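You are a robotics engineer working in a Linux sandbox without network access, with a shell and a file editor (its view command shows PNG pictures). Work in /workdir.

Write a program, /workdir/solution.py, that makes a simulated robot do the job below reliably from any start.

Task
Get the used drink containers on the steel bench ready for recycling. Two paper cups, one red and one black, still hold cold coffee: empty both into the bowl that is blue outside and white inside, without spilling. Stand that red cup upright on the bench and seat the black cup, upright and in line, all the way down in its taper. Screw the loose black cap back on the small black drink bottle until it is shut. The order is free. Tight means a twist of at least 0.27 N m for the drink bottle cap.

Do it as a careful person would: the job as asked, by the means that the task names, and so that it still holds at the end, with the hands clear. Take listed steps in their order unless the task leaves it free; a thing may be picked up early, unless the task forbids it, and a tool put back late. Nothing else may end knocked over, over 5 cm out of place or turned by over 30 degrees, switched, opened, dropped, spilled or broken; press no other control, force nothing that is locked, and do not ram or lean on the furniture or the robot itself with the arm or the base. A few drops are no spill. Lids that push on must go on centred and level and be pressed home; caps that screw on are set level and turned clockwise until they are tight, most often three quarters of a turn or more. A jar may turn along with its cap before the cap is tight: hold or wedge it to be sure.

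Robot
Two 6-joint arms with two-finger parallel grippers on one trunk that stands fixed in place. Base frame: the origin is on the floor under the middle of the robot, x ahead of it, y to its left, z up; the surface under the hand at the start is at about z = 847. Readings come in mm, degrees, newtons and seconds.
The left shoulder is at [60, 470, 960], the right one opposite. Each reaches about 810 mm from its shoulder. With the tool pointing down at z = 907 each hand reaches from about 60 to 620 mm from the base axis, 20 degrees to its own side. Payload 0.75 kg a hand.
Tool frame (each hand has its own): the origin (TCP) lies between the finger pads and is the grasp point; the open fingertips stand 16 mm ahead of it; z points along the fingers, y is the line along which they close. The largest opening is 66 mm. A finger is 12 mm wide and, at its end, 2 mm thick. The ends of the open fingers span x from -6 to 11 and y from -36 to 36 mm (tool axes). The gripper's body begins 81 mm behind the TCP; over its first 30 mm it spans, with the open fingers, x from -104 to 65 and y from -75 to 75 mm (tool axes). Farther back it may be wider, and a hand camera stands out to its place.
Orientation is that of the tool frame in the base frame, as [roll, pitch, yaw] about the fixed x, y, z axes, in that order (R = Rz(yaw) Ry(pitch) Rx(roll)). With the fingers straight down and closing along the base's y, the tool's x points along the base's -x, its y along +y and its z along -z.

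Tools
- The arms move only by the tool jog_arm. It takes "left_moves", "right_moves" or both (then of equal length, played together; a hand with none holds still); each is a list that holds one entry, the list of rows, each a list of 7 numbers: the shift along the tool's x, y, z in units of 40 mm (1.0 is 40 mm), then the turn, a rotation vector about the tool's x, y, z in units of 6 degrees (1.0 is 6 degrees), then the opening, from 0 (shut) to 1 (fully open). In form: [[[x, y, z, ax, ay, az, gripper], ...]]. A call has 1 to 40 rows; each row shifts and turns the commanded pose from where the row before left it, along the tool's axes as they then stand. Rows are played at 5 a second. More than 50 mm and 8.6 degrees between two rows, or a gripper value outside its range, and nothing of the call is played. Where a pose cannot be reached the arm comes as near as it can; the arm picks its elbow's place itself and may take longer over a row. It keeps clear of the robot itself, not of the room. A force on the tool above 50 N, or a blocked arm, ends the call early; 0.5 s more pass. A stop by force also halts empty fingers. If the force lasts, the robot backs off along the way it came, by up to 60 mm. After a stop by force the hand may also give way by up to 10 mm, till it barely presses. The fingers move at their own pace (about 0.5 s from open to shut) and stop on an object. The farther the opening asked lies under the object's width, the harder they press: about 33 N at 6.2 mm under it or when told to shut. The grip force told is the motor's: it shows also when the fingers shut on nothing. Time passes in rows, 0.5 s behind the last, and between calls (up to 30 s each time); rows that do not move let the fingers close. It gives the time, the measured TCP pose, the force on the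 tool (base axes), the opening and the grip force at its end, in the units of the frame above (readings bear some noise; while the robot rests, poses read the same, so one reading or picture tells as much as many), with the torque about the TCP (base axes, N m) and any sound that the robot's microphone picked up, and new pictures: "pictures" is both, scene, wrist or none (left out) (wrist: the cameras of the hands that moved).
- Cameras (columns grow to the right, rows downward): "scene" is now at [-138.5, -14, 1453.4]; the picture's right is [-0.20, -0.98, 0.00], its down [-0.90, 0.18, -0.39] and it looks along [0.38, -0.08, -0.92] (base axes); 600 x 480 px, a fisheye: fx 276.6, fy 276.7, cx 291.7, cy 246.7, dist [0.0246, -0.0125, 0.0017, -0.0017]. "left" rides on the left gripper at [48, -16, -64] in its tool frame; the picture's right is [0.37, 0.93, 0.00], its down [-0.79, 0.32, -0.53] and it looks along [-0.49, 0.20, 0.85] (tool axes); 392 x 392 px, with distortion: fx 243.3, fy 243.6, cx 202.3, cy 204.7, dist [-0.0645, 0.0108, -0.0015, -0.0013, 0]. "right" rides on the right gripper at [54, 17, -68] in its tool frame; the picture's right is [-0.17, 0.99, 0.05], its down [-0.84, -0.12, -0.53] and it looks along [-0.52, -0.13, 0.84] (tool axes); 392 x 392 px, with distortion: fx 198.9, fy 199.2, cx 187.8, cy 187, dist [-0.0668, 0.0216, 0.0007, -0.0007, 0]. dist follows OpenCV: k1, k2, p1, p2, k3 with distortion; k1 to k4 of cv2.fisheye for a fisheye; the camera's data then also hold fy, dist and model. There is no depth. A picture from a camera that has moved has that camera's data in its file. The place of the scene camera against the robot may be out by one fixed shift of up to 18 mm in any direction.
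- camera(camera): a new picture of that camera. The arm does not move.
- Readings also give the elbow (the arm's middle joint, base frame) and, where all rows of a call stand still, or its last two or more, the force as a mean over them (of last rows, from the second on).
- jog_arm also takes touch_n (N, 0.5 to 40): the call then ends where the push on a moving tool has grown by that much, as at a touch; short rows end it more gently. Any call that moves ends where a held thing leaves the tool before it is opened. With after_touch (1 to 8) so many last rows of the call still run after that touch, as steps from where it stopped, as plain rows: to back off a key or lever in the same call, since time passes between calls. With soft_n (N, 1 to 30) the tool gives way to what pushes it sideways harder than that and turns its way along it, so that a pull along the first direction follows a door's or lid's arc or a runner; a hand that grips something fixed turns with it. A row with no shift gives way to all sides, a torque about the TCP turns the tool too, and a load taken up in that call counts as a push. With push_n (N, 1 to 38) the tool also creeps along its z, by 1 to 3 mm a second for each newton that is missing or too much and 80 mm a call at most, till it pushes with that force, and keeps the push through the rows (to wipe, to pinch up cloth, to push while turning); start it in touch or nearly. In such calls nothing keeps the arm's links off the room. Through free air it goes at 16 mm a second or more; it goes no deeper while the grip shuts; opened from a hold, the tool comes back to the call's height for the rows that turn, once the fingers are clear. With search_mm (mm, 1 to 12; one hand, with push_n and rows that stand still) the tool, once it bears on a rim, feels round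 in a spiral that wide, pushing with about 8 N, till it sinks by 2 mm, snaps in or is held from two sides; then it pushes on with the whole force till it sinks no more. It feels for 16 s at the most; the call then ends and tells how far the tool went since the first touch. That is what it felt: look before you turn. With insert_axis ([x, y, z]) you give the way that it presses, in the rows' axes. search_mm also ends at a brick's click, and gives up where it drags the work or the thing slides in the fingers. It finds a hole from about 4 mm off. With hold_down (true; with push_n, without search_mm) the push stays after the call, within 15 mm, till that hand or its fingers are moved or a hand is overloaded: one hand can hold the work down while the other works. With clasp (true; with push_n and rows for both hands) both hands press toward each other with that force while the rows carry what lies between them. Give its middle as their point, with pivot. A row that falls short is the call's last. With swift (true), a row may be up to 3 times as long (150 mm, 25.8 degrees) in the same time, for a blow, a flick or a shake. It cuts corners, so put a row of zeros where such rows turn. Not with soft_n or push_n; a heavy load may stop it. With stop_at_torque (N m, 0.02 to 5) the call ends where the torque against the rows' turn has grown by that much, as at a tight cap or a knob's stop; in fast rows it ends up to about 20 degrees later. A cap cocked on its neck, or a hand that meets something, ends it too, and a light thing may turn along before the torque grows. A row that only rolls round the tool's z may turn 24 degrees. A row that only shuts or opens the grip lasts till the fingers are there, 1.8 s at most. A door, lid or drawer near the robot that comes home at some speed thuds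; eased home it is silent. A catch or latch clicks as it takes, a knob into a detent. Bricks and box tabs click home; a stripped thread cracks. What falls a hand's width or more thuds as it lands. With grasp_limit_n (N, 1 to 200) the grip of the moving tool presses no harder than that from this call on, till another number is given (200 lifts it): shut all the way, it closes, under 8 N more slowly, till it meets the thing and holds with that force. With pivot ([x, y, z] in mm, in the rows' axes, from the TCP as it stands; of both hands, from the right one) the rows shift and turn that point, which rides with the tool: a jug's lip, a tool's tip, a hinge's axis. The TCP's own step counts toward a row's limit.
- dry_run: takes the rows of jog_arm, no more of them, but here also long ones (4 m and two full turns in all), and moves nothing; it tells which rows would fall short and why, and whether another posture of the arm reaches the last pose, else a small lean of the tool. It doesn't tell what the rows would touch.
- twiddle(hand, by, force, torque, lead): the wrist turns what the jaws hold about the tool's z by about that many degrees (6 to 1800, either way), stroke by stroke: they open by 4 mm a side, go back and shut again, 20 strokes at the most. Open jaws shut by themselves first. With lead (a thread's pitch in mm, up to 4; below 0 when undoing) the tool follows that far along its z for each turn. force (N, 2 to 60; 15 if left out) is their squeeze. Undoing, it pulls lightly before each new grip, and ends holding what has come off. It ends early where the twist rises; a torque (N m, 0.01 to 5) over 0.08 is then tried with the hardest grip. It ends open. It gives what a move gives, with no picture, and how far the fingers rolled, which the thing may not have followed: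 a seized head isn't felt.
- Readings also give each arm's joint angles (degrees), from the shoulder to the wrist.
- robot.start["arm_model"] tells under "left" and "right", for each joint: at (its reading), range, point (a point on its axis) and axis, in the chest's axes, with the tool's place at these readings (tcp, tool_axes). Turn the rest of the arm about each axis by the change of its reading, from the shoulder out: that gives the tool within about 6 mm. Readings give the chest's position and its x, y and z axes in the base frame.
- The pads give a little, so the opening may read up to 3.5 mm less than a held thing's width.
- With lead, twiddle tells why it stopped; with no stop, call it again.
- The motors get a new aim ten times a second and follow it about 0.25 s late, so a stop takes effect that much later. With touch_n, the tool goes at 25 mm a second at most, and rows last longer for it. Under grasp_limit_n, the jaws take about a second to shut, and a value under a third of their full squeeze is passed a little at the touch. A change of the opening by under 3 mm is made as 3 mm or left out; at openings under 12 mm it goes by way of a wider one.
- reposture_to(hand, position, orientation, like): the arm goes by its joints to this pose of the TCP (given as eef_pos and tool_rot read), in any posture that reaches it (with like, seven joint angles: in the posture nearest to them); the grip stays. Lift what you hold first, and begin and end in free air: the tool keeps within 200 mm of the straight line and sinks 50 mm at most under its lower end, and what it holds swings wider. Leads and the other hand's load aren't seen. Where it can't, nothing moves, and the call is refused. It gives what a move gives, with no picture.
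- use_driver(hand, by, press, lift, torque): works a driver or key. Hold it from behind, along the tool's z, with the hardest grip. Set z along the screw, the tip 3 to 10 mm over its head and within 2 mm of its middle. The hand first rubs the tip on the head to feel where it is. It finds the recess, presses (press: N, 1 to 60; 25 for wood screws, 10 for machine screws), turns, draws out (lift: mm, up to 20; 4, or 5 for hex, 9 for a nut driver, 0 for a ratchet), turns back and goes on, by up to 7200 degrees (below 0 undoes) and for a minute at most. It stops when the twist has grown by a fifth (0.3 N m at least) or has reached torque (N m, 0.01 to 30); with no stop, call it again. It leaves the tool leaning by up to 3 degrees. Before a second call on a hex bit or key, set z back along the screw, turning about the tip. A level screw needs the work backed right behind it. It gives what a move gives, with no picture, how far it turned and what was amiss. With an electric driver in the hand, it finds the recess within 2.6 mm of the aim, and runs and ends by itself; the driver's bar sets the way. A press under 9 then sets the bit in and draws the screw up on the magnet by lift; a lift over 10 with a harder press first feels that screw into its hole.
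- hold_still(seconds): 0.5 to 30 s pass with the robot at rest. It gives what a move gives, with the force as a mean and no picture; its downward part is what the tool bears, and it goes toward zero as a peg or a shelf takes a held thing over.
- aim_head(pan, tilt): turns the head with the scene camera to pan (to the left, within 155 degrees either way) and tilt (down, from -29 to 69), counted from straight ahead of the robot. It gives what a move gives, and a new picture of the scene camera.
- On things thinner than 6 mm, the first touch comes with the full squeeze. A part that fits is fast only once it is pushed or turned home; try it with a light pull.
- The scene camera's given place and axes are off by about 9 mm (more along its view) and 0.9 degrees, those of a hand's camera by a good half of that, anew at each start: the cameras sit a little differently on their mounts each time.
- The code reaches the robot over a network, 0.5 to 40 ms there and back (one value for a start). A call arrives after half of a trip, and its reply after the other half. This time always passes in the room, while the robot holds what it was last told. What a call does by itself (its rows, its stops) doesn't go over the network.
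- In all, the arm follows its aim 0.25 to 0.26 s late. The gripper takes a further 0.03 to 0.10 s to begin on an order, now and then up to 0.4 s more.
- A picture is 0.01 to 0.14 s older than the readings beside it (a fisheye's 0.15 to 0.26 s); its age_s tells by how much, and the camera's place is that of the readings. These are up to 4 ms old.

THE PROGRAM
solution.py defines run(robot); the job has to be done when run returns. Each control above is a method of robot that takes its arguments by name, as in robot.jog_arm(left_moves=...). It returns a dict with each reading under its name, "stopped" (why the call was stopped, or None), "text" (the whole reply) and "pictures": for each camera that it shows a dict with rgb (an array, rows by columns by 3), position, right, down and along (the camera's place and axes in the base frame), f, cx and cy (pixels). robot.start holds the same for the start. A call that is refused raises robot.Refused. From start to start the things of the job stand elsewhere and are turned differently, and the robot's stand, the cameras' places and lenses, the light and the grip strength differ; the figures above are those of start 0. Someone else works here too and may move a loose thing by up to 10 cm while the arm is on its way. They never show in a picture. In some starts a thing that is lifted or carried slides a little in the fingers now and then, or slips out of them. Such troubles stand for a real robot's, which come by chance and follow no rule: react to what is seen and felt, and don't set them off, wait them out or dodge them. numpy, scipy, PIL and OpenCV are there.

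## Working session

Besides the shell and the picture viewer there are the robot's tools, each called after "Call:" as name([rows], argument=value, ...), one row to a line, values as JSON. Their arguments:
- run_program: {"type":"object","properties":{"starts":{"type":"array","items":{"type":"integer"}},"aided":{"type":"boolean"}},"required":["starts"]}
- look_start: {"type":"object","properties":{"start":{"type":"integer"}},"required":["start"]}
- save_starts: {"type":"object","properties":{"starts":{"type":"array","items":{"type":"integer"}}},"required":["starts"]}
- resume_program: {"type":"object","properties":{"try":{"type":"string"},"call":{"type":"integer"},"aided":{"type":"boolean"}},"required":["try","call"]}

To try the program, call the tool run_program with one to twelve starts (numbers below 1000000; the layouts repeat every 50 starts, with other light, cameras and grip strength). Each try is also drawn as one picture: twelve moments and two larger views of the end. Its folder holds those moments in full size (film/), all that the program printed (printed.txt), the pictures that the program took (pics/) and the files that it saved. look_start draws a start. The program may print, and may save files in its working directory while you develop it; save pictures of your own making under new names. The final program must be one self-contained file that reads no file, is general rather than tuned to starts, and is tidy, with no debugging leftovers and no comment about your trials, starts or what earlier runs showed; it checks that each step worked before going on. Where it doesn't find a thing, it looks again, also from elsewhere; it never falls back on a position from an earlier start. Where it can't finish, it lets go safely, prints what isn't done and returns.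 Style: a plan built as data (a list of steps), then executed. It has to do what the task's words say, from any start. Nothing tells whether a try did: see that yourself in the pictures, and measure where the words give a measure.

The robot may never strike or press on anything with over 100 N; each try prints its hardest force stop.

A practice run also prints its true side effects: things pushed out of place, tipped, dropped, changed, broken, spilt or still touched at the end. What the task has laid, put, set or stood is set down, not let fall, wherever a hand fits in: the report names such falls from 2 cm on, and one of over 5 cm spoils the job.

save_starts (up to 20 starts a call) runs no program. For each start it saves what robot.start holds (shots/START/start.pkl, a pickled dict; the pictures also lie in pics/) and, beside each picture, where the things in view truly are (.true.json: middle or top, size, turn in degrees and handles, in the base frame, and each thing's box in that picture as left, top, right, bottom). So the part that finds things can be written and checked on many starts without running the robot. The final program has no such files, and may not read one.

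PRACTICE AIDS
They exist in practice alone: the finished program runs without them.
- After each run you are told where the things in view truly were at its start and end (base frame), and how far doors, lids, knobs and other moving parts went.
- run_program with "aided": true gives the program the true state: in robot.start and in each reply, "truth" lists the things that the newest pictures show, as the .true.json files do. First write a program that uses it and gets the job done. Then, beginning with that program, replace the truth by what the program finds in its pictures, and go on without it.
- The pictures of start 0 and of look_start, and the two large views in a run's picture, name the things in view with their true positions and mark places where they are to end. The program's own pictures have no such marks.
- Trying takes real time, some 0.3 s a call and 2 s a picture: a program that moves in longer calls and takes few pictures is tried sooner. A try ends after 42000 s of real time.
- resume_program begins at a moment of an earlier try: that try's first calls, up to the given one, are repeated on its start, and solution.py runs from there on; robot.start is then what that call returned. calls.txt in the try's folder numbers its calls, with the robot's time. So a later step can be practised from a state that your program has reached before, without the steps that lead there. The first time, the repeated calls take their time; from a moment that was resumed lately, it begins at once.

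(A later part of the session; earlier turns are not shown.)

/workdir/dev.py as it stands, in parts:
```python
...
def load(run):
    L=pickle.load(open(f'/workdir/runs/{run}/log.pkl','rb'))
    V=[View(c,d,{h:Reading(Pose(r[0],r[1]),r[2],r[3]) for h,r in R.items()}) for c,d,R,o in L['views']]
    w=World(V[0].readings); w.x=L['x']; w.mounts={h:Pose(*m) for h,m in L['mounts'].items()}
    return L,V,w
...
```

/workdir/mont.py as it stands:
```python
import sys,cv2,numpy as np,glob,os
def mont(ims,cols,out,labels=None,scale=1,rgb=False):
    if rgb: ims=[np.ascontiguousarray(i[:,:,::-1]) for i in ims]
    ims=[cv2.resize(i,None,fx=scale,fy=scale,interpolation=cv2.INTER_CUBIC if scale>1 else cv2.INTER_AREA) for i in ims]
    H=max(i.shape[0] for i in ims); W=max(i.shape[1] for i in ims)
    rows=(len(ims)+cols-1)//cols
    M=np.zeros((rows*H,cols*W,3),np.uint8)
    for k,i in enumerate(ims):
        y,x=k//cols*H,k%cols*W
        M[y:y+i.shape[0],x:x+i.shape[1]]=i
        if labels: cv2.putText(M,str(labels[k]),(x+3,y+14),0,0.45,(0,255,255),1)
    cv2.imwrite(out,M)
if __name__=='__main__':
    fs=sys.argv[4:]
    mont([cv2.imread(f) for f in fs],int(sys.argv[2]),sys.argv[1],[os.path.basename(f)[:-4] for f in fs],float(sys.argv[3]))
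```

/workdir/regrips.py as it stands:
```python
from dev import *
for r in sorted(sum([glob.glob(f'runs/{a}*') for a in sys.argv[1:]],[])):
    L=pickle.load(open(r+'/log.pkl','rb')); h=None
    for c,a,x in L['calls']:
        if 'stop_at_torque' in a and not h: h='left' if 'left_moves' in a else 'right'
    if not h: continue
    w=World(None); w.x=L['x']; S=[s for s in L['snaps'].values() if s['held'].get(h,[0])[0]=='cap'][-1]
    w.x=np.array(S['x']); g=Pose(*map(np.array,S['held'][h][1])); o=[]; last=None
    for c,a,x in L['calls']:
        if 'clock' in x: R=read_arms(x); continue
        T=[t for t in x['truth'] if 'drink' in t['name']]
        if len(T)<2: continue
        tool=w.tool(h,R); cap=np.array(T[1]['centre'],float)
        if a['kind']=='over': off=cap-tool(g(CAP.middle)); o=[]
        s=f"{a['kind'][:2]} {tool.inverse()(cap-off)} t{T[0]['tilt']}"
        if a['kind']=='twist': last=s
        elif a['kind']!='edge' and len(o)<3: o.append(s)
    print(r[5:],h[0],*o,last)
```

```bash
cd /workdir && sed -n 590,660p runs/034_start77/out.txt | grep -E " l [0-9]+r|STEP|over|edge|turned" | cut -c1-220; cat grips.py
```

```text
  c213 t362 w1972/50  l 2r  z1155.7 F [ 1.3 -0.5  4.6] gap 65.80 0.10  
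  c214 t368 w1982/50  l 24r  z951.0 F [ 3.5 15.7  3.9] gap 65.80 0.00  
  c216 t370 w1986/50  l 6r  z938.0 F [-1.6 12.9  4.5] gap 65.80 0.10  
  c218 t372 w1992/50  l 10r  z935.4 F [-3.5 17.3  5.0] gap 65.80 0.00  
  c219 t373 w1993/50  l 1r  z936.6 F [-2.4 15.7  3.6] gap 65.80 0.10  
  c220 t374 w1994/50  l 1r  z937.0 F [-2.9 16.1  4.5] gap 65.80 0.10  
  c221 t374 w1995/50  l 1r  z937.4 F [-1.8 15.3  5.3] gap 65.80 0.00  
  c222 t375 w1997/50  l 1r  z937.5 F [-0.9 17.4  4.9] gap 65.80 0.10  
  c224 t378 w2002/50  l 10r  z930.6 F [-4.2 18.2  5.2] gap 65.80 0.10  
  c225 t378 w2004/50  l 1r  z929.8 F [  1.3 -20.3  -9.2] gap 65.80 0.00  
  c226 t379 w2005/50  l 1r  z931.0 F [  1.9 -20.5  -8.1] gap 65.80 0.20  
  c227 t380 w2007/50  l 1r  z932.8 F [ 0.5 -2.3 -8.2] gap 65.80 0.10  
  c228 t381 w2008/50  l 1r  z932.4 F [-1.3 17.9  4.5] gap 65.80 0.10  
  c230 t381 w2011/50  l 1r  z933.3 F [-1.5 14.6  3.2] gap 65.80 0.10  
  c231 t383 w2015/50  l 2r {'grasp_limit_n': 7} z935.9 F [-0.2  9.1  4.3] gap 45.20 9.50  
STEP 231 seating right
  over v79 TRUE cap-bottle [ 1.0  1.0 93.0] yaw 71.0 14.0 tilt 0 0 est err [5.4 5.4 1.8]
  edge 157.67 v80 TRUE cap-bottle [ 0.0  0.0 81.0] yaw 71.0 14.0 tilt 0 0 est err [5.4 4.4 1.8]
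  turned 5.46 v81 TRUE cap-bottle [ 0.0  0.0 80.0] yaw 71.0 -142.0 tilt 0 1 est err [5.4 4.4 1.8]
STEP 248 tighten the cap
  c249 t399 w2056/50  l 2r {'grasp_limit_n': 16} z935.6 F [0.2 2.0 2.9] gap 41.00 8.50  TEXT heard: crack
import pickle,sys,glob
for r in sorted(glob.glob(f'runs/{sys.argv[1]}*')):
    L=pickle.load(open(f'{r}/log.pkl','rb')); o=[]; h=None; k=0
    for c,a,x in L['calls']:
        if a.get('grasp_limit_n') and float(sys.argv[2])<=a['grasp_limit_n']<=float(sys.argv[3]) and not h: h='left' if 'left_moves' in a else 'right'; o.append(f"\n   t{x['clock']:.0f}{h[0]}"); k=0
        if h and 'clock' in x:
            if x[h+'_finger_gap']>55: h=None; continue
            k+=1
            if k<14 or x['stopped']: o.append(f"{x[h+'_finger_gap']}/{x[h+'_finger_force']}"+('H' if c=='hold_still' else '')+('!' if x['stopped'] else ''))
    print(r,' '.join(o))
```

```bash
cd /workdir && cat > bgrips.py <<'E'
import pickle, glob, sys, numpy as np
for d in sorted(sum((glob.glob(f'runs/{r}_start*') for r in sys.argv[1:]), [])):
    try: L = pickle.load(open(d + '/log.pkl', 'rb'))
    except Exception: continue
    C = [c for c in L['calls'] if 'clock' in c[2]]
    out = []; size = None
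    for i, (c, a, r) in enumerate(C):
        for t in r.get('truth', []):
            if 'bottle' in t['name'] and 'cap' not in t['name']: size = t.get('size')
        h = 'left' if 'left_moves' in a else 'right'
        if a.get('grasp_limit_n') in (7, 16) or 'crack' in r['text']:
            p = C[i - 1][2]
            out.append(f"{h[0]}{a.get('grasp_limit_n')}:" + (f"({p[h+'_finger_gap']},{p[h+'_finger_force']})" if a.get('grasp_limit_n') != 7 else '') + f"{r[h+'_finger_gap']}/{r[h+'_finger_force']}" + ('CRACK' if 'crack' in r['text'] else ''))
    print(d[5:], size, ' '.join(out))
E
python3 bgrips.py 016 017 021 030 031 033 034
```

```text
016_start1 None 
016_start27 [50.0, 50.0, 162.0] r25:(65.9,0.0)38.6/19.2CRACK
016_start8 [50.0, 50.0, 162.0] lNone:(30.1,9.7)30.1/9.5CRACK
017_start1 [50.0, 50.0, 162.0] r7:48.3/4.4 l7:46.8/4.9
017_start27 [50.0, 50.0, 162.0] r7:44.6/5.0 l7:45.6/5.8
017_start30 [50.0, 50.0, 162.0] r7:46.1/5.3 l7:46.8/5.5
017_start35 [50.0, 50.0, 162.0] r7:45.5/5.0 l7:43.7/4.1 l13:(40.9,8.6)38.4/11.8CRACK
021_start11 [50.0, 50.0, 162.0] 
021_start2 [50.0, 50.0, 162.0] lNone:(45.8,3.3)45.1/2.0CRACK r7:49.7/6.9
021_start22 [50.0, 50.0, 162.0] lNone:(45.6,3.3)44.3/0.0CRACK r7:48.4/5.1
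021_start3 [50.0, 50.0, 162.0] r7:45.0/5.8 l7:45.6/7.3 l16:(45.6,7.2)43.8/14.5
021_start4 [50.0, 50.0, 162.0] r7:47.9/4.7 l7:45.0/7.2 l16:(45.0,6.6)43.2/14.8
021_start5 [50.0, 50.0, 162.0] rNone:(45.1,3.4)44.9/0.2CRACK
021_start6 [50.0, 50.0, 162.0] lNone:(46.3,4.3)44.7/0.1CRACK
021_start9 [50.0, 50.0, 162.0] r7:44.5/6.1 r7:42.9/5.9 r16:(42.6,5.0)41.1/7.1
030_start18 [50.0, 50.0, 162.0] r7:47.1/4.9 l7:46.5/6.7 l16:(46.5,7.6)45.0/14.7 r7:47.1/4.8
030_start19 [50.0, 50.0, 162.0] r7:46.9/5.8 r7:46.5/7.4 l7:47.9/6.5 l16:(47.9,6.1)46.9/13.5 r7:46.2/6.6
030_start23 [50.0, 50.0, 162.0] r7:47.5/6.4 l7:46.6/8.2 l16:(46.6,8.2)46.0/13.9 r7:49.1/6.1
030_start24 [50.0, 50.0, 162.0] r7:48.0/6.3 l7:46.4/6.4 l16:(46.4,6.6)44.8/14.6 r7:48.6/4.5
030_start25 [50.0, 50.0, 162.0] r7:46.5/4.1 l7:45.2/5.6 l16:(45.1,5.9)43.3/13.8
030_start26 [50.0, 50.0, 162.0] r7:44.7/9.1 l7:43.4/6.0 l16:(42.7,4.2)41.1/5.9
030_start36 [50.0, 50.0, 162.0] r7:46.3/4.7 l7:44.5/8.0 l16:(43.7,6.5)41.2/8.9 r7:43.7/4.8
030_start37 [50.0, 50.0, 162.0] r7:48.8/7.8 l7:46.6/7.9 l16:(46.6,8.1)46.1/13.9 r7:48.3/4.5
030_start38 [50.0, 50.0, 162.0] r7:46.2/5.9 l7:46.2/7.4 l16:(46.2,6.1)44.7/14.6 r7:46.5/5.7
030_start39 [50.0, 50.0, 162.0] r7:45.2/4.7 l7:44.2/5.2 l16:(44.3,4.6)41.6/11.8 r7:43.4/6.7
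030_start52 [50.0, 50.0, 162.0] r7:45.6/6.1 l7:47.8/6.0 l16:(47.7,5.1)45.6/13.2
030_start58 [50.0, 50.0, 162.0] r7:46.3/4.5 r7:46.3/5.5 r16:(46.3,5.0)44.6/14.2 r7:46.1/6.6
031_start0 [50.0, 50.0, 162.0] r7:47.3/4.2 l7:46.2/5.1 l16:(46.2,5.9)44.2/13.5 r7:46.8/7.2
031_start20 [50.0, 50.0, 162.0] r7:47.7/5.2 l7:46.4/4.9 l16:(46.4,4.8)44.2/16.0 r7:46.4/5.8
031_start28 [50.0, 50.0, 162.0] r7:45.6/6.9 l7:45.6/6.3 l16:(45.2,5.9)43.2/13.7 r7:46.4/5.4
031_start29 [50.0, 50.0, 162.0] r7:47.3/4.9 l7:47.9/6.3 l16:(47.9,5.7)45.9/14.1 r7:46.8/5.4
031_start33 [50.0, 50.0, 162.0] r7:47.5/4.7 l7:46.6/6.9 l16:(46.6,7.5)44.9/15.2 r7:46.9/7.1
031_start34 [50.0, 50.0, 162.0] r7:44.7/4.6 l7:44.2/5.4 l16:(44.2,4.6)41.9/7.9 l7:43.1/4.4 l16:(43.1,5.0)41.4/9.5 l7:42.8/7.8 l16:(42.6,6.3)41.6/10.0 r7:44.9/4.7
031_start55 [50.0, 50.0, 162.0] r7:46.8/6.8 l7:44.8/6.1 l16:(44.8,5.7)42.8/14.0 r7:47.0/5.5
031_start57 [50.0, 50.0, 162.0] 
031_start59 [50.0, 50.0, 162.0] r7:44.8/5.1 r7:44.3/5.2 r16:(44.3,4.2)40.9/7.4 r7:42.6/4.9
031_start61 [50.0, 50.0, 162.0] l7:46.9/4.9 r7:47.2/5.0 r16:(46.2,7.0)44.8/14.9 l7:47.6/5.5
031_start64 [50.0, 50.0, 162.0] r7:44.7/6.0 l7:44.7/6.0 l16:(44.7,5.6)42.3/11.7 r7:44.4/10.2
031_start71 [50.0, 50.0, 162.0] r7:45.2/4.2 r7:44.4/6.5 l7:45.2/5.4 l16:(45.2,5.8)42.8/15.2 r7:45.9/5.8
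033_start34 [50.0, 50.0, 162.0] 
033_start35 [50.0, 50.0, 162.0] r7:44.9/4.7 l7:44.6/4.1 l7:41.6/5.7 l16:(41.6,6.0)41.9/6.1 r7:43.0/4.3
033_start51 None r7:45.2/6.0 l7:44.7/5.2 l16:(44.7,4.6)42.1/11.9 r7:44.5/5.5
033_start57 [50.0, 50.0, 162.0] r7:47.9/4.6 r7:47.1/7.0 l7:47.5/5.2 l16:(47.5,4.9)44.8/16.0 r7:46.7/7.2
033_start58 [50.0, 50.0, 162.0] r7:45.4/7.0 r7:45.7/5.8 r16:(45.7,6.2)43.9/14.3 r7:45.7/4.5
033_start59 [50.0, 50.0, 162.0] r7:44.8/4.8 r7:44.5/7.1 r16:(43.9,5.3)41.4/7.1 r7:46.4/4.3
033_start60 [50.0, 50.0, 162.0] r7:46.5/7.7 l7:44.8/5.0 l16:(44.8,5.4)43.0/13.3 r7:46.5/5.5
033_start63 [50.0, 50.0, 162.0] r7:49.2/4.3 l7:48.5/6.8 l16:(48.2,6.2)47.2/14.6 r7:48.8/6.0
033_start65 [50.0, 50.0, 162.0] r7:45.6/4.1 l7:47.7/4.2 l16:(47.7,4.5)45.0/15.0 r7:45.6/5.2
033_start66 [50.0, 50.0, 162.0] r7:47.4/6.7 l7:48.4/7.8 l16:(47.6,5.0)46.4/15.2 r7:48.0/6.6
033_start72 [50.0, 50.0, 162.0] r7:45.1/5.9 l7:47.3/4.5 l16:(47.0,4.1)45.1/15.5 r7:47.6/5.0
033_start82 [50.0, 50.0, 162.0] r7:43.3/6.5 l7:44.8/4.9 l16:(44.8,4.6)41.4/11.8 r7:44.8/4.8
034_start105 [50.0, 50.0, 162.0] r7:47.9/5.1 l7:46.6/4.2 l16:(46.6,4.4)44.2/15.3 r7:45.9/4.0
034_start109 [50.0, 50.0, 162.0] r7:47.6/6.7
034_start34 [50.0, 50.0, 162.0] r7:46.2/5.6 l7:46.3/8.3 l16:(45.4,6.3)41.9/11.7 r7:41.7/5.7
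034_start35 [50.0, 50.0, 162.0] r7:45.1/4.9 l7:44.9/4.1 l16:(43.5,7.2)41.4/8.8 r7:43.5/4.9
034_start53 [50.0, 50.0, 162.0] r7:43.8/8.7 l7:44.4/3.5 l16:(43.0,6.7)41.4/8.5
034_start54 [50.0, 50.0, 162.0] r7:46.0/6.9 l7:45.6/6.1 l16:(45.2,4.4)43.1/14.3 r7:47.5/6.5
034_start56 [50.0, 50.0, 162.0] l7:44.9/4.0 l16:(43.2,6.6)41.5/7.0
034_start62 [50.0, 50.0, 162.0] r7:45.8/5.2 l7:45.2/6.5 l16:(45.0,5.8)42.5/14.2 r7:43.0/4.9
034_start67 [50.0, 50.0, 162.0] r7:47.9/6.1 l7:46.5/4.5 l16:(46.2,4.1)44.4/14.1 r7:46.5/5.3
034_start77 [50.0, 50.0, 162.0] r7:44.0/4.6 l7:45.2/9.5 l16:(44.5,5.4)41.0/8.5CRACK
034_start80 [50.0, 50.0, 162.0] r7:46.3/5.7
034_start81 [50.0, 50.0, 162.0] r7:43.9/7.1 l7:45.2/4.2 l16:(42.5,5.3)41.1/5.4 r7:42.5/7.9
```

```bash
cd /workdir && for r in 033_start35 033_start59 033_start82 034_start35 034_start53 034_start56 034_start81 034_start34; do echo == $r; grep -E "^  twist" runs/$r/out.txt | awk '{printf "%s/%s/%s[%s,%s] ", $2,$3,$4,$(NF-10),$(NF-9)} END{print ""}' | cut -c1-600; done; grep -E "^  twist" runs/034_start81/out.txt | head -3
```

```text
== 033_start35
55.00/0.33/29.90[yaw,-18.0] 56.40/0.48/29.90[yaw,-19.0] 
== 033_start59
55.00/0.21/29.80[yaw,-41.0] 56.90/0.30/29.80[yaw,-43.0] 58.70/0.39/29.80[yaw,-44.0] 60.90/0.19/29.80[yaw,-47.0] 62.80/0.26/29.80[yaw,-49.0] 65.30/0.22/29.80[yaw,-52.0] 67.00/0.29/29.80[yaw,-53.0] 68.80/0.26/29.80[yaw,-55.0] 70.90/0.25/29.80[yaw,-57.0] 72.80/0.33/29.80[yaw,-59.0] 74.90/0.24/29.80[yaw,-61.0] 76.80/0.28/29.80[yaw,-63.0] 78.40/0.30/29.80[yaw,-65.0] 80.40/0.38/29.80[yaw,-67.0] 82.60/0.39/29.80[yaw,-69.0] 84.40/0.43/29.80[yaw,-70.0] 
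== 033_start82
58.30/0.16/29.60[yaw,-121.0] 59.50/0.28/29.60[yaw,-122.0] 61.20/0.34/29.60[yaw,-123.0] 63.20/0.40/29.60[yaw,-125.0] 65.10/0.40/29.60[yaw,-127.0] 67.20/0.42/29.60[yaw,-129.0] 
== 034_start35
55.50/0.25/29.90[yaw,-83.0] 57.00/0.37/29.90[yaw,-84.0] 58.90/0.36/29.90[yaw,-86.0] 60.80/0.44/29.90[yaw,-88.0] 
== 034_start53
49.60/0.25/29.60[74.0,67.0] 51.30/0.28/29.60[74.0,65.0] 53.60/0.25/29.60[74.0,63.0] 54.30/0.52/29.60[74.0,62.0] 
== 034_start56
55.40/0.15/29.30[yaw,146.0] 56.90/0.28/29.30[yaw,145.0] 59.00/0.27/29.30[yaw,143.0] 60.80/0.32/29.30[yaw,141.0] 62.70/0.35/29.30[yaw,140.0] 64.60/0.37/29.30[yaw,138.0] 66.40/0.36/29.30[yaw,136.0] 68.30/0.36/29.30[yaw,134.0] 70.30/0.40/29.30[yaw,132.0] 72.30/0.43/29.30[yaw,130.0] 
== 034_start81
60.00/0.15/29.60[-9.0,51.0] 61.70/0.19/29.60[-10.0,49.0] 63.70/0.19/29.60[-12.0,47.0] 65.70/0.29/29.60[-14.0,45.0] 67.90/0.25/29.60[-16.0,43.0] 69.40/0.26/29.60[-17.0,42.0] 71.80/0.23/29.60[-20.0,39.0] 74.30/0.00/29.60[-23.0,37.0] 76.00/0.05/29.60[-24.0,35.0] 77.60/0.06/29.60[-26.0,34.0] 78.80/-0.08/29.60[-28.0,33.0] 80.10/-0.06/29.60[-29.0,31.0] 81.40/0.00/29.60[-30.0,30.0] 82.60/-0.03/29.60[-31.0,29.0] 83.20/0.10/29.60[-31.0,28.0] 83.80/0.41/29.60[-31.0,28.0] 84.70/0.72/29.60[-31.0,27.0] 
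== 034_start34
54.60/0.19/29.40[yaw,-39.0] 56.50/0.22/29.30[-41.0,18.0] 58.20/0.19/29.30[-42.0,17.0] 60.40/0.28/29.30[yaw,-44.0] 62.30/0.26/29.30[yaw,-46.0] 64.20/0.29/29.30[yaw,-48.0] 65.80/0.35/29.30[yaw,-49.0] 67.90/0.32/29.30[yaw,-51.0] 69.90/0.35/29.30[yaw,-53.0] 71.60/0.36/29.30[yaw,-54.0] 73.90/0.35/29.30[yaw,-56.0] 76.10/0.32/29.30[yaw,-58.0] 78.10/0.32/29.30[yaw,-60.0] 79.70/0.35/29.30[yaw,-62.0] 81.90/0.28/29.30[yaw,-64.0] 83.80/0.32/29.30[yaw,-66.0] 86.00/0.30/29.30[yaw,-68.0] 87.70/0.31/29.30[yaw,-70.0] 89.90/0.32/29.30[yaw,-72.0] 92.10/0.30/29.30[yaw,-74.0] 
  twist 60.00 0.15 29.60 v82 TRUE cap-bottle [ 1.0 -1.0 78.0] yaw -9.0 51.0 tilt 1 2 est err [ 9.1 -9.8  4.8]
  twist 61.70 0.19 29.60 v83 TRUE cap-bottle [ 1.0 -1.0 78.0] yaw -10.0 49.0 tilt 1 2 est err [ 9.1 -9.8  4.8]
  twist 63.70 0.19 29.60 v84 TRUE cap-bottle [ 1.0 -2.0 78.0] yaw -12.0 47.0 tilt 1 2 est err [  9.1 -10.8   4.8]
```

```bash
cd /workdir && grep -nE "STEP|Trouble|EXP|shift" runs/034_start80/out.txt | cut -c1-150 | tail -32
```

```text
287:STEP 54 stand the red cup on the bench
312:STEP 68 see that the red cup is empty
320:STEP 69 empty the black cup
327: shift 0.14 black cup None [352.4 217.3 851.6]
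401:STEP 100 put the black cup in the red one
422:STEP 110 press the black cup home
463:STEP 129 set the cap on the bottle
469:EXP moved cap [85.0 17.4  0.0]
470: shift 3.90 bottle right [ 375.0 -125.0  851.0]
526: Trouble the bottle isn't standing where it was set down
529:STEP 164 set the cap on the bottle
587: Trouble the bottle is nowhere to be seen
588:STEP 182 set the cap on the bottle
654: Trouble the bottle is nowhere to be seen
655:STEP 200 set the cap on the bottle
721: Trouble the bottle is nowhere to be seen
722:STEP 218 stand the bottle near its old place
781: Trouble the bottle is nowhere to be seen
782:STEP 236 stand the bottle near its old place
841: Trouble the bottle is nowhere to be seen
842:STEP 254 stand the bottle near its old place
900: Trouble the bottle is nowhere to be seen
901:STEP 272 stand the bottle near its old place
955: Trouble the bottle is nowhere to be seen
956:STEP 290 check the result
1006: Trouble the bottle isn't seen to stand as it should
1007:STEP 312 check the result
1067: Trouble the bottle isn't seen to stand as it should
1068:STEP 334 check the result
1118: Trouble the bottle isn't seen to stand as it should
1119:STEP 356 check the result
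1179: Trouble the bottle isn't seen to stand as it should
```

```bash
cd /workdir
sed -n 463,528p runs/034_start80/out.txt | grep -vE "settle" | cut -c1-170
```

```text
STEP 129 set the cap on the bottle
  c130 picture v43 scene
    sight v43 scene bowl ag 0.89 seen 1.00 chi 1 [-1.0 -2.5 -0.8  2.3 -0.2  0.2]  
    sight v43 scene bottle ag 0.99 seen 1.00 chi 0 [ 0.1 -0.1  0.4 -0.8 -0.3  0.4]  
    sight v43 scene red cup ag 0.80 seen 1.00 chi 0 [ 0.2  0.3  1.0  0.9  0.1 -0.1]  
    sight v43 scene cap ag 1.00 seen 1.00 chi 1 [ 0.4  0.2  0.6 -4.3 -0.1  0.2]  
EXP moved cap [85.0 17.4  0.0]
 shift 3.90 bottle right [ 375.0 -125.0  851.0]
  c131 t283 w3422/74  r 2r  z1155.4 F [ 0.0 -0.4  4.4] gap 65.90 0.10  
  c132 t287 w3426/74  r 16r  z1043.6 F [ -6.1 -15.9  -3.5] gap 65.90 0.10  
  c133 picture v44 right
    sight v44 right bottle ag 0.98 seen 0.78 chi 1 [ 0.1  1.5 -4.7 -0.6  0.1 -0.0]  
  c134 t288 w3428/74  r 5r  z1000.8 F [-11.2 -12.9  -1.6] gap 65.90 0.00  
  c135 picture v45 right
    sight v45 right bottle ag 0.90 seen 0.78 chi 5 [ 0.1  1.1 -5.2 -3.5  0.7 -0.1]  
  c136 t291 w3431/74  r 10r  z979.1 F [-12.9 -12.5  -1.1] gap 65.90 0.10  
  c137 t292 w3432/74  r 1r  z981.4 F [-7.9 -8.5  0.8] gap 65.90 0.00  
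  c138 picture v46 right
    sight v46 right bottle ag 0.90 seen 0.75 chi 2 [ 0.0 -0.4 -4.3 -1.7  0.3 -0.0]  
  c139 t294 w3435/74  r 10r  z957.6 F [-12.9 -10.9   1.3] gap 65.90 0.10  
  c140 picture v47 right
    sight v47 right bottle ag 0.77 seen 0.76 chi 1 [ 0.7  1.0 -2.3 -0.0  0.0 -0.0]  
  c141 t295 w3436/74  r 1r  z957.3 F [-12.2 -14.0  -1.1] gap 65.90 0.00  
  c142 t296 w3437/74  r 1r  z957.3 F [-9.4 -8.9  0.1] gap 65.90 0.00  
  c143 t296 w3438/74  r 1r  z958.4 F [-13.4 -12.9  -0.4] gap 65.90 0.10  
  c144 t298 w3440/74  r 2r {'grasp_limit_n': 7} z958.7 F [-11.8 -12.3   0.0] gap 46.30 5.70  
  c145 t300 w3443/74  r 5r  z969.7 F [ -1.0  -1.6 -10.0] gap 46.10 5.60  
  c146 picture v48 right
    sight v48 right bottle ag 0.83 seen 0.66 chi -0 [ 0.2  0.5  0.7 -0.0 -0.6  0.1]  
  c147 t309 w3457/74  r 40r  z1019.2 F [13.9 11.8 -0.7] gap 46.10 5.30  
  c148 t313 w3463/74  r 17r  z965.2 F [3.2 1.7 5.9] gap 46.10 5.40  
  c149 picture v49 right
    sight v49 right bottle ag 0.85 seen 0.65 chi -0 [ 0.4  0.1 -0.3 -0.1  0.2  0.1]  
    sight v49 right bowl ag 0.86 seen 0.81 chi 1 [-1.5 -2.8  1.6  2.3 -0.4  1.0]  
  c150 t314 w3466/74  r 5r  z958.2 F [ 7.4  3.7 10.5] gap 46.10 5.40  
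  c151 t315 w3469/74  r 1r  z949.7 F [3.4 0.4 4.5] gap 46.10 5.40  
  c152 t316 w3470/75  r 1r  z949.1 F [ 6.2  1.9 -5.1] gap 46.10 5.80  
  c153 t317 w3471/75  r 1r  z949.6 F [ 8.6  3.7 -4.7] gap 46.10 5.50  
  c154 t317 w3472/75  r 1r  z952.1 F [12.0  5.7 -3.2] gap 46.10 5.60  
  c155 t318 w3473/75  r 1r  z950.6 F [4.8 0.8 6.1] gap 46.10 5.50  
 touch 4 2.02
  c156 t319 w3475/75  r 2r  z949.2 F [4.1 0.3 6.2] gap 46.10 5.90  
 touch 7 3.46
  c157 t320 w3476/75  r 2r  z949.0 F [3.5 0.0 9.4] gap 46.10 5.20  
 touch 10 3.68
  c158 t321 w3477/75  r 1r  z948.9 F [2.4 1.5 5.1] gap 46.10 5.40  
  c159 t323 w3480/75  r 2r  z949.3 F [3.3 2.2 0.6] gap 65.10 0.00  
  c160 t325 w3482/75  r 8r  z991.2 F [-2.2  1.4 -8.9] gap 65.10 0.00  
  c161 picture v50 right
    sight v50 right bowl ag 0.90 seen 1.00 chi 1 [-1.9 -2.0  1.1  2.2 -0.4  0.6]  
    sight v50 right bottle ag 0.23 seen 0.70 chi 6 [ 3.4 -6.8 -4.3 -0.5  0.1 -0.5]  MISS
  c162 picture v51 scene
 Trouble the bottle isn't standing where it was set down
  c163 t330 w3488/75  r 21r  z1155.6 F [ -9.3   0.9 -13.4] gap 65.10 0.10  
  c164 t330 w3489/75 reposture_to r 0r {'hand': 'right', 'position': [299.8, -476.2, 1155.6], 'like': [0.2862248929120066, -20.186022264886443, 0.0, 92.12097741329042, -2
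```

```bash
cd /workdir && cat views.py dev.py; python3 regrips.py 031 | head -30
```

```text
import sys,pickle,cv2,numpy as np
from mont import mont
# views.py cols scale run:i,j,k run:i-j
ims=[];lab=[];k=float(sys.argv[2])
for a in sys.argv[3:]:
    r,ii=a.split(':'); V=pickle.load(open(f'runs/{r}/log.pkl','rb'))['views']
    for t in ii.split(','):
        t=t.split('-')
        for i in range(int(t[0]),min(int(t[-1])+1,len(V))):
            c,d,_,o=V[i]; im=cv2.resize(d['rgb'],None,fx=k*(1.3 if c=='scene' else 1),fy=k*(1.3 if c=='scene' else 1),interpolation=cv2.INTER_CUBIC); kk=k*(1.3 if c=='scene' else 1)
            im=(255*(im/255.)**.7).astype(np.uint8)
            for n,p,f in o[:8]:
                for P,col in ((p,(0,255,0)),(f,(255,0,0))):
                    for u in P[::2] if col[1] else P: cv2.circle(im,((u+.5)*kk-.5).round().astype(int).tolist(),0 if k<1.2 else 1,col,-1)
            if c=='scene': im=im[int(90*kk):int(391*kk),int(150*kk):int(451*kk)]
            ims.append(im); lab.append(f'{r[4:]} v{i} {c}')
mont(ims,int(sys.argv[1]),'tmp/a.png',lab,rgb=True)
import os; os.environ['OMP_NUM_THREADS']='1'; os.environ['OPENBLAS_NUM_THREADS']='1'
import re,glob,pickle,sys,time,geo
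from mont import mont
exec(''.join(open(f).read() for f in sorted(glob.glob('/workdir/src/*.py'))))
np.set_printoptions(precision=1,suppress=True,linewidth=200,floatmode='fixed')
EV=[]
def trace(*a): EV.append(a)
def true_places(T):
    o={}
    for t in T:
        n={'used paper cup':'black cup' if 'red cup' in o else 'red cup','used bowl':'bowl','empty drink bottle':'bottle','drink bottle cap':'cap'}.get(t['name'])
        if n: o[n]=np.array(t['centre'],float)-Z*SHAPES[n].height/2
    return o
def draw(view,items,mask=None,k=2):
    im=cv2.resize(view.data['rgb'],None,fx=k,fy=k,interpolation=cv2.INTER_CUBIC)
    if mask is not None: im[cv2.resize(mask,None,fx=k,fy=k)<.5,2]|=96
    for shape,pose,c in items:
        for p in view.pixels(pose(shape.outline(pose.inverse().p,60)[0])): cv2.circle(im,((p+.5)*k-.5).round().astype(int).tolist(),1,c,-1)
    return im
def load(run):
    L=pickle.load(open(f'/workdir/runs/{run}/log.pkl','rb'))
    V=[View(c,d,{h:Reading(Pose(r[0],r[1]),r[2],r[3]) for h,r in R.items()}) for c,d,R,o in L['views']]
    w=World(V[0].readings); w.x=L['x']; w.mounts={h:Pose(*m) for h,m in L['mounts'].items()}
    return L,V,w
def at(L,w,n):
    s=L['snaps'][max(k for k in L['snaps'] if k<=n)]; t=lambda p:Pose(np.array(p[0]),np.array(p[1]))
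    w.x,w.P,w.part,w.standing=np.array(s['x']),np.array(s['P']),dict(s['part']),list(s['standing']); w.held={h:(n,t(p)) for h,(n,p) in s['held'].items()}
    for n,p in s['shapes'].items(): w.shapes[n]=__import__('dataclasses').replace(w.shapes[n],profile=p)
031_start0 r ov [ 1.2 -0.0 12.7] t0 tu [ 0.0 -0.5 12.6] t0 re [-2.6 -0.2 10.0] t0 tw [-1.5 -0.6  9.9] t0
031_start20 r ov [ 2.0 -0.1 15.3] t0 tu [-0.1  0.2 15.0] t0 re [-1.8  0.4 12.7] t0 tw [-0.5 -1.0 12.2] t1
031_start28 r ov [ 1.1 -0.2 11.9] t0 tu [-0.6 -0.1 11.4] t1 re [-0.6  0.5 10.8] t1 tw [ 1.2 -0.5 10.8] t1
031_start29 r ov [ 1.7 -0.2 12.7] t0 tu [ 0.8  0.3 12.1] t1 re [0.5 0.8 9.6] t0 tw [ 0.5 -0.6  9.6] t0
031_start33 r ov [ 2.2 -0.0 11.7] t0 tu [ 1.4 -0.2 11.5] t0 re [-1.7  0.6 10.3] t0 tw [-0.9 -0.9  9.7] t0
031_start34 r ov [ 2.6  0.1 10.9] t0 tu [ 1.4 -0.1 10.4] t1 re [-1.9  0.8  8.0] t1 tw [ 0.6  0.7 11.5] t0
031_start55 r ov [ 0.9 -0.0 11.8] t0 tu [-0.5  0.3 11.9] t0 re [-2.4  0.2  9.0] t1 tw [-0.7 -0.4  8.4] t0
031_start59 l ov [ 1.3  0.3 11.3] t1 tu [ 1.4  0.2 10.6] t0 re [0.1 0.8 9.9] t0 tw [-0.5  0.3  9.8] t1
031_start61 l ov [ 1.5  0.1 11.9] t0 tu [ 0.1 -0.4 11.0] t1 re [-1.9 -0.1  9.9] t1 tw [-0.4 -0.1  9.7] t1
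031_start64 r ov [ 1.7 -0.1 12.6] t0 tu [ 0.8  0.3 11.6] t0 re [ 0.3  0.6 10.6] t0 tw [ 0.9  0.1 10.9] t1
031_start71 r ov [ 2.1  0.0 11.4] t0 tu [ 1.3 -0.6 12.1] t1 re [-2.0  0.4  9.7] t1 tw [-0.2 -0.8  9.6] t1
```

```bash
cd /workdir && python3 views.py 3 1.3 034_start80:43,47,48,49,50,51 && python3 - <<'E'
import pickle,numpy as np
L=pickle.load(open('runs/034_start80/log.pkl','rb'))
last=None
for c,a,r in L['calls']:
    if 'clock' in r and 280<r['clock']<335:
        T=[(t['name'][-6:],t['centre'],t['tilt']) for t in r.get('truth',[]) if 'bottle' in t['name']]
        print(round(r['clock']), r['right_eef_pos'], r['right_tool_rot'], T if T!=last else ''); last=T
E
```

```text
283 [301.4, -476.7, 1155.4] [-177.9, 0.8, 178.4] [('bottle', [536.0, -213.0, 933.0], 0), ('le cap', [379.0, -160.0, 858.0], 0)]
287 [421.6, -162.5, 1043.6] [177.8, 56.6, 157.7] 
288 [478.3, -183.0, 1000.8] [178.5, 56.4, 157.9] 
291 [505.6, -193.3, 979.1] [178.9, 56.4, 158.4] 
292 [507.5, -192.8, 981.4] [179.0, 57.2, 158.9] 
294 [532.8, -202.4, 957.6] [179.6, 57.2, 159.9] 
295 [533.2, -201.9, 957.3] [179.8, 56.9, 160.0] 
296 [533.1, -201.9, 957.3] [179.8, 56.9, 160.1] 
296 [533.2, -202.1, 958.4] [-179.6, 57.0, 160.6] 
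298 [533.7, -202.8, 958.7] [-179.3, 57.1, 160.5] 
300 [534.3, -203.1, 969.7] [-178.4, 57.3, 161.4] [('bottle', [536.0, -214.0, 943.0], 0), ('le cap', [379.0, -160.0, 858.0], 0)]
309 [456.5, -84.7, 1019.2] [-175.1, 53.3, -106.5] [('bottle', [462.0, -89.0, 1001.0], 1), ('le cap', [379.0, -160.0, 858.0], 0)]
313 [377.1, -128.9, 965.2] [-178.4, 52.0, -70.8] [('bottle', [382.0, -130.0, 951.0], 1), ('le cap', [379.0, -160.0, 858.0], 0)]
314 [377.0, -126.0, 958.2] [-177.7, 53.3, -70.5] [('bottle', [382.0, -128.0, 944.0], 4), ('le cap', [379.0, -160.0, 858.0], 0)]
315 [374.7, -128.7, 949.7] [-178.4, 52.3, -70.3] [('bottle', [380.0, -133.0, 936.0], 19), ('le cap', [382.0, -188.0, 862.0], 19)]
316 [374.3, -128.6, 949.1] [-179.6, 52.2, -71.6] [('bottle', [379.0, -133.0, 935.0], 19), ('le cap', [380.0, -188.0, 862.0], 16)]
317 [374.3, -128.1, 949.6] [179.9, 52.4, -72.3] [('bottle', [379.0, -132.0, 936.0], 19), ('le cap', [380.0, -188.0, 858.0], 0)]
317 [374.5, -127.1, 952.1] [-179.1, 52.8, -71.4] [('bottle', [380.0, -131.0, 938.0], 19), ('le cap', [380.0, -188.0, 858.0], 0)]
318 [374.5, -127.0, 950.6] [-178.4, 52.8, -70.6] [('bottle', [380.0, -131.0, 937.0], 19), ('le cap', [380.0, -188.0, 858.0], 0)]
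319 [374.3, -127.1, 949.2] [-178.4, 52.9, -70.7] [('bottle', [380.0, -131.0, 935.0], 19), ('le cap', [380.0, -188.0, 858.0], 0)]
320 [374.4, -126.4, 949.0] [-178.5, 53.3, -71.0] [('bottle', [380.0, -130.0, 935.0], 19), ('le cap', [380.0, -188.0, 858.0], 0)]
321 [374.2, -126.1, 948.9] [-178.5, 53.4, -71.0] 
323 [374.1, -125.6, 949.3] [-177.6, 53.5, -69.9] [('bottle', [361.0, -90.0, 911.0], 60), ('le cap', [380.0, -188.0, 858.0], 0)]
325 [389.7, -184.8, 991.2] [-178.3, 53.5, -70.6] 
330 [299.8, -476.2, 1155.6] [-177.9, 0.7, 178.3] 
330 [299.8, -476.4, 1155.8] [-177.8, 0.7, 178.2] 
334 [299.8, -476.4, 1155.8] [-177.8, 0.7, 178.2] 
```

View /workdir/tmp/a.png

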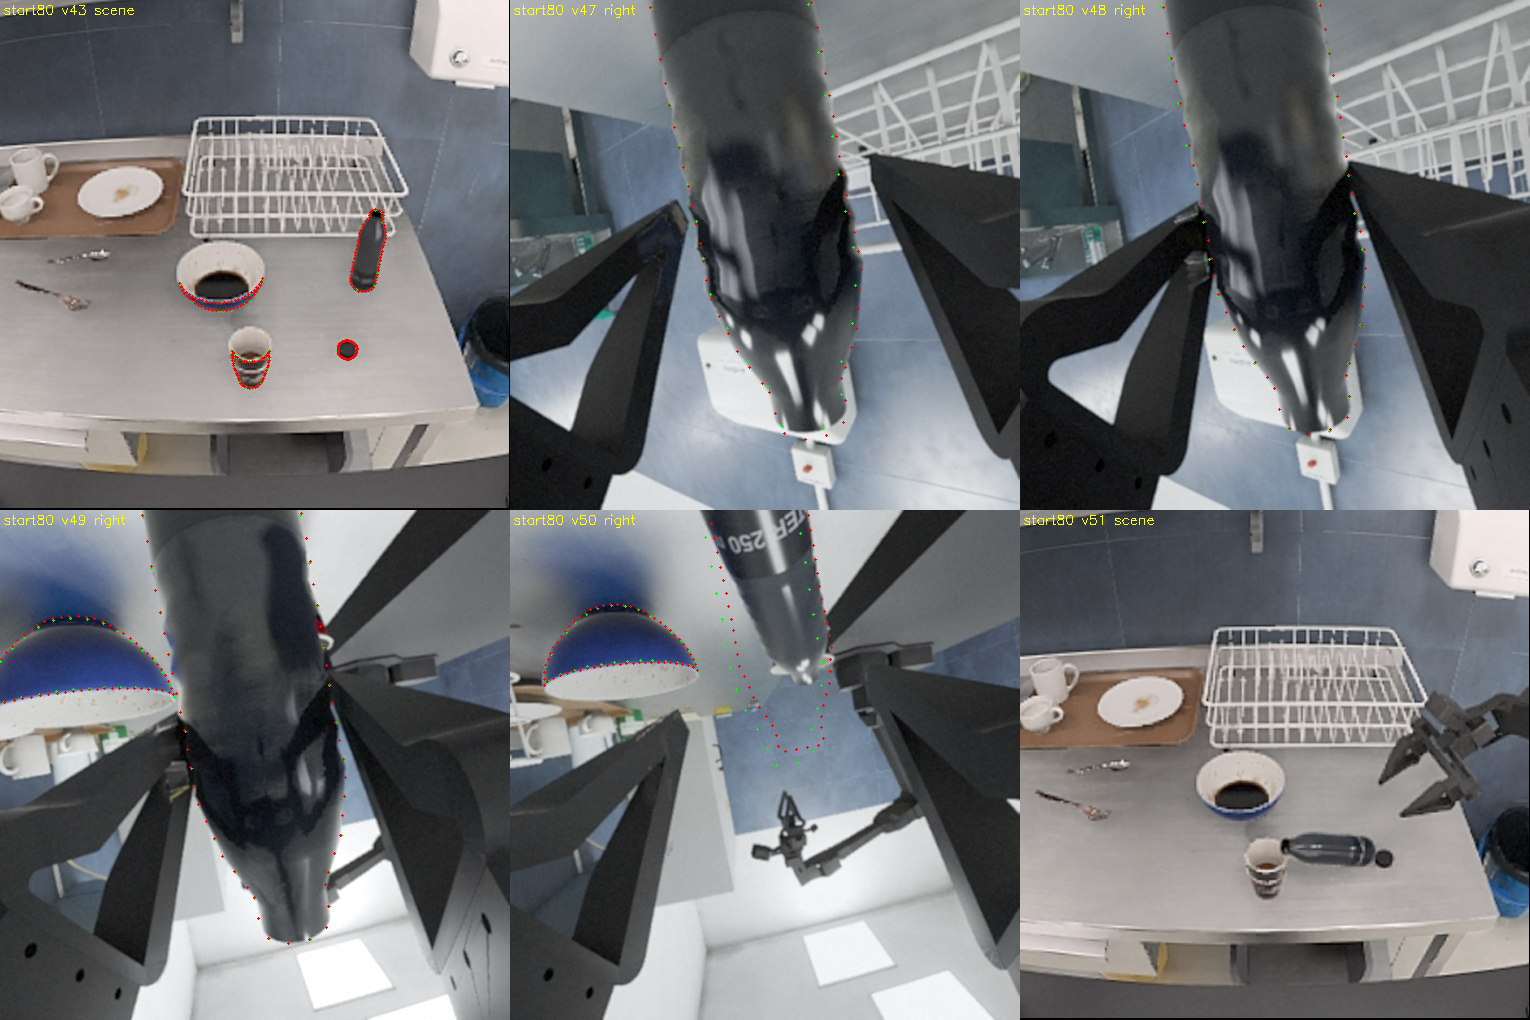

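```bash
cd /workdir && awk '/STEP .* set the cap/{f=1} f' runs/034_start109/out.txt | grep -E "STEP|Trouble|EXP|shift|bottle" | cut -c1-130 | head -90
```

```text
STEP 137 set the cap on the bottle
    sight v43 scene bottle ag 0.95 seen 1.00 chi 0 [-0.4  0.1 -0.7 -1.0 -0.0  0.0]  
EXP moved bottle [43.3 43.1  0.0]
 shift 8.36 bottle right [425.0 175.0 857.2]
    sight v44 right bottle ag 0.20 seen 0.64 chi 13 [11.1  7.9  7.1 -0.7 -1.3  4.1] UNSUITED MISS
    sight v45 scene bottle ag 0.97 seen 0.78 chi 16 [  4.3 -27.7  -4.3  -4.6  -0.4   0.4]  
    sight v44 right bottle ag 0.93 seen 0.53 chi 2 [-5.8  4.9 -3.8 -0.6  0.1  0.1]  
    candidate bottle [ 727.5 -162.7  857.3] 0.59
    sight v45 scene bottle ag 0.78 seen 0.72 chi 38 [  7.7 -53.6  20.9  -7.0   0.0  -0.1]  MISS
    sight v46 scene bottle ag 0.94 seen 0.78 chi 6 [-1.0 -4.1 -3.0 -4.6 -0.9  0.9]  
    sight v47 right bottle ag 0.89 seen 0.59 chi 1 [-0.5  4.2 -3.9  0.2 -0.1  0.1]  
    sight v48 right bottle ag 0.86 seen 0.61 chi 0 [-0.5  2.0 -1.2  0.6 -0.1 -0.3]  
    sight v49 right bottle ag 0.73 seen 0.61 chi 1 [-0.6  1.2 -0.5  1.5 -0.3 -0.2]  
    sight v50 right bottle ag 0.71 seen 0.60 chi 0 [-0.9 -0.7  0.2 -0.3  0.2 -0.2]  
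    sight v51 right bottle ag 0.68 seen 0.51 chi -0 [-0.9  0.8  0.8  0.1  0.4 -0.3]  
    sight v52 right bottle ag 0.58 seen 0.54 chi -0 [ 0.7 -0.3  1.0 -0.1 -0.9  0.3]  
    sight v53 right bottle ag 0.67 seen 0.64 chi 4 [ 1.7  5.3 -1.0 -0.3 -0.2  0.7] UNSUITED MISS
    sight v54 scene bottle ag 0.59 seen 0.74 chi 2 [-1.0 -4.3  3.7  0.2 -1.5  1.7]  
    sight v53 right bottle ag 0.36 seen 0.53 chi 13 [-9.2  2.3  2.5 -1.6  0.5 -0.2]  MISS
    candidate bottle [370.9 162.7 857.7] 0.07
    sight v54 scene bottle ag 0.59 seen 0.74 chi 6 [ -6.4 -19.2   6.3   1.4  -1.8   2.0]  
    sight v53 right bottle ag 0.30 seen 0.57 chi 12 [-9.3  2.2  3.4 -1.1  0.3  0.0]  MISS
 Trouble the bottle isn't standing where it was set down
STEP 183 set the cap on the bottle
    sight v55 scene bottle ag 0.95 seen 1.00 chi 3 [-4.1 -5.7 -1.1 -0.7  0.2 -0.2]  
EXP moved cap [25.9 78.8  0.0]
 shift inf 0 0
 Trouble the things can't be brought within reach
STEP 184 set the cap on the bottle
    sight v56 scene bottle ag 1.00 seen 1.00 chi 1 [-1.2 -1.2  2.2 -1.2  0.3 -0.3]  
 shift 6.52 bottle None [429.7 181.2 857.8]
    sight v57 scene bottle ag 0.99 seen 1.00 chi 1 [-1.0 -0.5  2.8 -1.4  0.4 -0.4]  
 shift 4.42 cap left [525.0 175.0 857.9]
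EXP slip cap
 Trouble the cap slipped out of the left hand
STEP 207 set the cap on the bottle
    sight v63 scene bottle ag 1.00 seen 1.00 chi 1 [-0.8 -0.3  2.3 -1.3  0.3 -0.3]  
 shift 6.39 bottle None [429.9 181.3 857.9]
    sight v64 scene bottle ag 1.00 seen 1.00 chi 1 [-0.7 -0.2  2.0 -1.3  0.3 -0.4]  
 shift 4.27 cap left [525.0 175.0 857.9]
    sight v76 right bottle ag 0.82 seen 0.62 chi 5 [ 0.2  7.3 -6.9  1.5 -0.8  0.5] UNSUITED MISS
    sight v77 scene bottle ag 0.95 seen 0.95 chi 0 [-1.6 -0.0  5.3 -0.7  0.2 -0.2]  
    sight v76 right bottle ag 0.82 seen 0.62 chi 5 [ 0.1  7.8 -7.9  1.6 -0.8  0.5] UNSUITED MISS
    candidate bottle [430.0 181.4 857.8] 0.22
    sight v77 scene bottle ag 0.95 seen 0.96 chi 47 [ 11.0  45.1 -10.5   7.8  -1.5   1.7]  MISS
    sight v76 right bottle ag 0.29 seen 0.65 chi 21 [-22.8  -0.1 -15.8   0.8   0.3  -0.8] UNSUITED MISS
    sight v77 scene bottle ag 0.96 seen 0.95 chi 8 [ -6.6 -26.3   2.9   1.1  -0.3   0.3]  
    sight v76 right bottle ag 0.82 seen 0.62 chi 4 [-0.2  6.8 -6.3  1.7 -0.9  0.5] UNSUITED MISS
    candidate bottle [427.6 180.6 857.9] 0.24
    sight v78 right bottle ag 0.79 seen 0.60 chi 5 [ 0.6  7.0 -5.2  1.2 -0.7  0.4] UNSUITED MISS
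    sight v79 scene bottle ag 0.95 seen 0.82 chi 46 [ 10.5  46.5 -13.2   7.7  -1.7   1.9]  MISS
    sight v78 right bottle ag 0.35 seen 0.60 chi 23 [ 19.6 -12.4 -15.3  -0.7  -1.2   2.1]  MISS
    sight v80 scene bottle ag 0.93 seen 0.71 chi 0 [-0.7 -1.2  2.2 -0.5  0.4 -0.4]  
    sight v81 right bottle ag 0.80 seen 0.62 chi 4 [ 0.1  6.8 -7.0  1.1 -0.7  0.6] UNSUITED MISS
    sight v82 scene bottle ag 0.95 seen 0.95 chi 0 [-1.5 -0.0  5.2 -0.6  0.2 -0.2]  
    sight v81 right bottle ag 0.80 seen 0.61 chi 4 [ 0.1  7.3 -7.9  1.6 -0.9  0.6] UNSUITED MISS
    candidate bottle [428.9 181.1 857.8] 0.22
    sight v82 scene bottle ag 0.96 seen 0.95 chi 46 [ 11.0  44.8 -10.6   7.8  -1.5   1.7]  MISS
    sight v81 right bottle ag 0.32 seen 0.81 chi 47 [-16.8  30.6   4.8  -0.0   0.5  -0.7] UNSUITED MISS
    sight v83 right bottle ag 0.75 seen 0.60 chi 6 [ 1.0  8.2 -5.5  1.8 -0.8  0.4] UNSUITED MISS
    sight v84 scene bottle ag 0.60 seen 0.71 chi 7 [ 2.7 23.6 -5.1 -0.8  0.6 -0.6]  
    sight v83 right bottle ag 0.44 seen 0.65 chi 29 [12.3 -5.1  0.8  2.3 -1.0  0.4]  MISS
    sight v85 scene bottle ag 0.93 seen 0.70 chi 0 [-0.2 -0.4  1.6 -0.3  0.4 -0.4]  
    sight v86 right bottle ag 0.80 seen 0.62 chi 4 [ 0.1  6.9 -6.7  0.3 -0.5  0.6] UNSUITED MISS
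    sight v87 scene bottle ag 0.95 seen 0.95 chi 0 [ 0.5 -2.8  0.4 -0.2  0.1 -0.1]  
    sight v86 right bottle ag 0.80 seen 0.62 chi 4 [-0.1  6.9 -6.5  0.7 -0.6  0.6] UNSUITED MISS
    candidate bottle [428.9 181.1 857.8] 0.22
    sight v87 scene bottle ag 0.95 seen 0.96 chi 47 [ 11.2  45.4 -11.2   7.9  -1.6   1.7]  MISS
    sight v86 right bottle ag 0.34 seen 0.81 chi 66 [-16.4  28.3  11.6  -1.6  -0.0   0.8] UNSUITED MISS
    sight v87 scene bottle ag 0.97 seen 0.95 chi 11 [ -9.3 -28.6   1.3   1.6  -0.4   0.4]  
    sight v86 right bottle ag 0.82 seen 0.61 chi 3 [-0.3  5.9 -5.7  1.3 -0.9  0.7] UNSUITED MISS
    candidate bottle [426.1 179.9 857.9] 0.25
    sight v88 right bottle ag 0.78 seen 0.61 chi 3 [ 0.1  5.4 -5.0  0.8 -0.6  0.5] UNSUITED MISS
    sight v89 scene bottle ag 0.97 seen 0.84 chi 48 [ 10.2  46.2 -12.7   7.9  -1.8   1.9]  MISS
    sight v88 right bottle ag 0.36 seen 0.62 chi 14 [ 20.1 -11.5  -8.9  -2.0  -0.8   2.1]  MISS
    sight v90 scene bottle ag 0.93 seen 0.69 chi 1 [-1.0 -1.7  2.5 -0.4  0.4 -0.4]  
 Trouble the right hand doesn't see the bottle where it should be
STEP 310 stand the bottle near its old place
    sight v93 scene bottle ag 1.00 seen 1.00 chi 1 [-1.1 -0.5  3.4 -1.5  0.4 -0.5]  
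 shift 3.27 bottle right [ 675.0 -175.0  857.8]
    sight v94 right bottle ag 0.83 seen 0.60 chi 4 [ 0.9  6.8 -3.6  0.1 -0.3  0.7]  
    sight v95 right bottle ag 0.66 seen 0.62 chi 5 [ 0.6  4.7 -6.0 -2.2  0.3  0.9] UNSUITED MISS
    sight v96 scene bottle ag 0.97 seen 0.72 chi 18 [-12.0 -40.8  12.0  -1.3   0.3  -0.3]  
    sight v95 right bottle ag 0.61 seen 0.61 chi 3 [-1.6  3.9 -1.5 -0.1 -0.2  0.6] UNSUITED MISS
    candidate bottle [421.3 178.0 858.3] 0.14
    sight v96 scene bottle ag 0.48 seen 0.68 chi 18 [ -6.7 -21.3   5.9   5.6  -3.0   3.3]  MISS
    sight v97 scene bottle ag 1.00 seen 0.71 chi 1 [-0.5  0.3  1.1 -2.3  0.5 -0.5]  
    sight v98 right bottle ag 0.83 seen 0.60 chi 3 [ 0.7  6.2 -4.0  0.1 -0.2  0.5] UNSUITED MISS
    sight v99 scene bottle ag 0.99 seen 0.94 chi 1 [ 0.5 -2.7  0.8 -1.3  0.4 -0.4]  
    sight v98 right bottle ag 0.85 seen 0.60 chi 3 [ 0.5  6.2 -4.3 -0.1 -0.2  0.5] UNSUITED MISS
```

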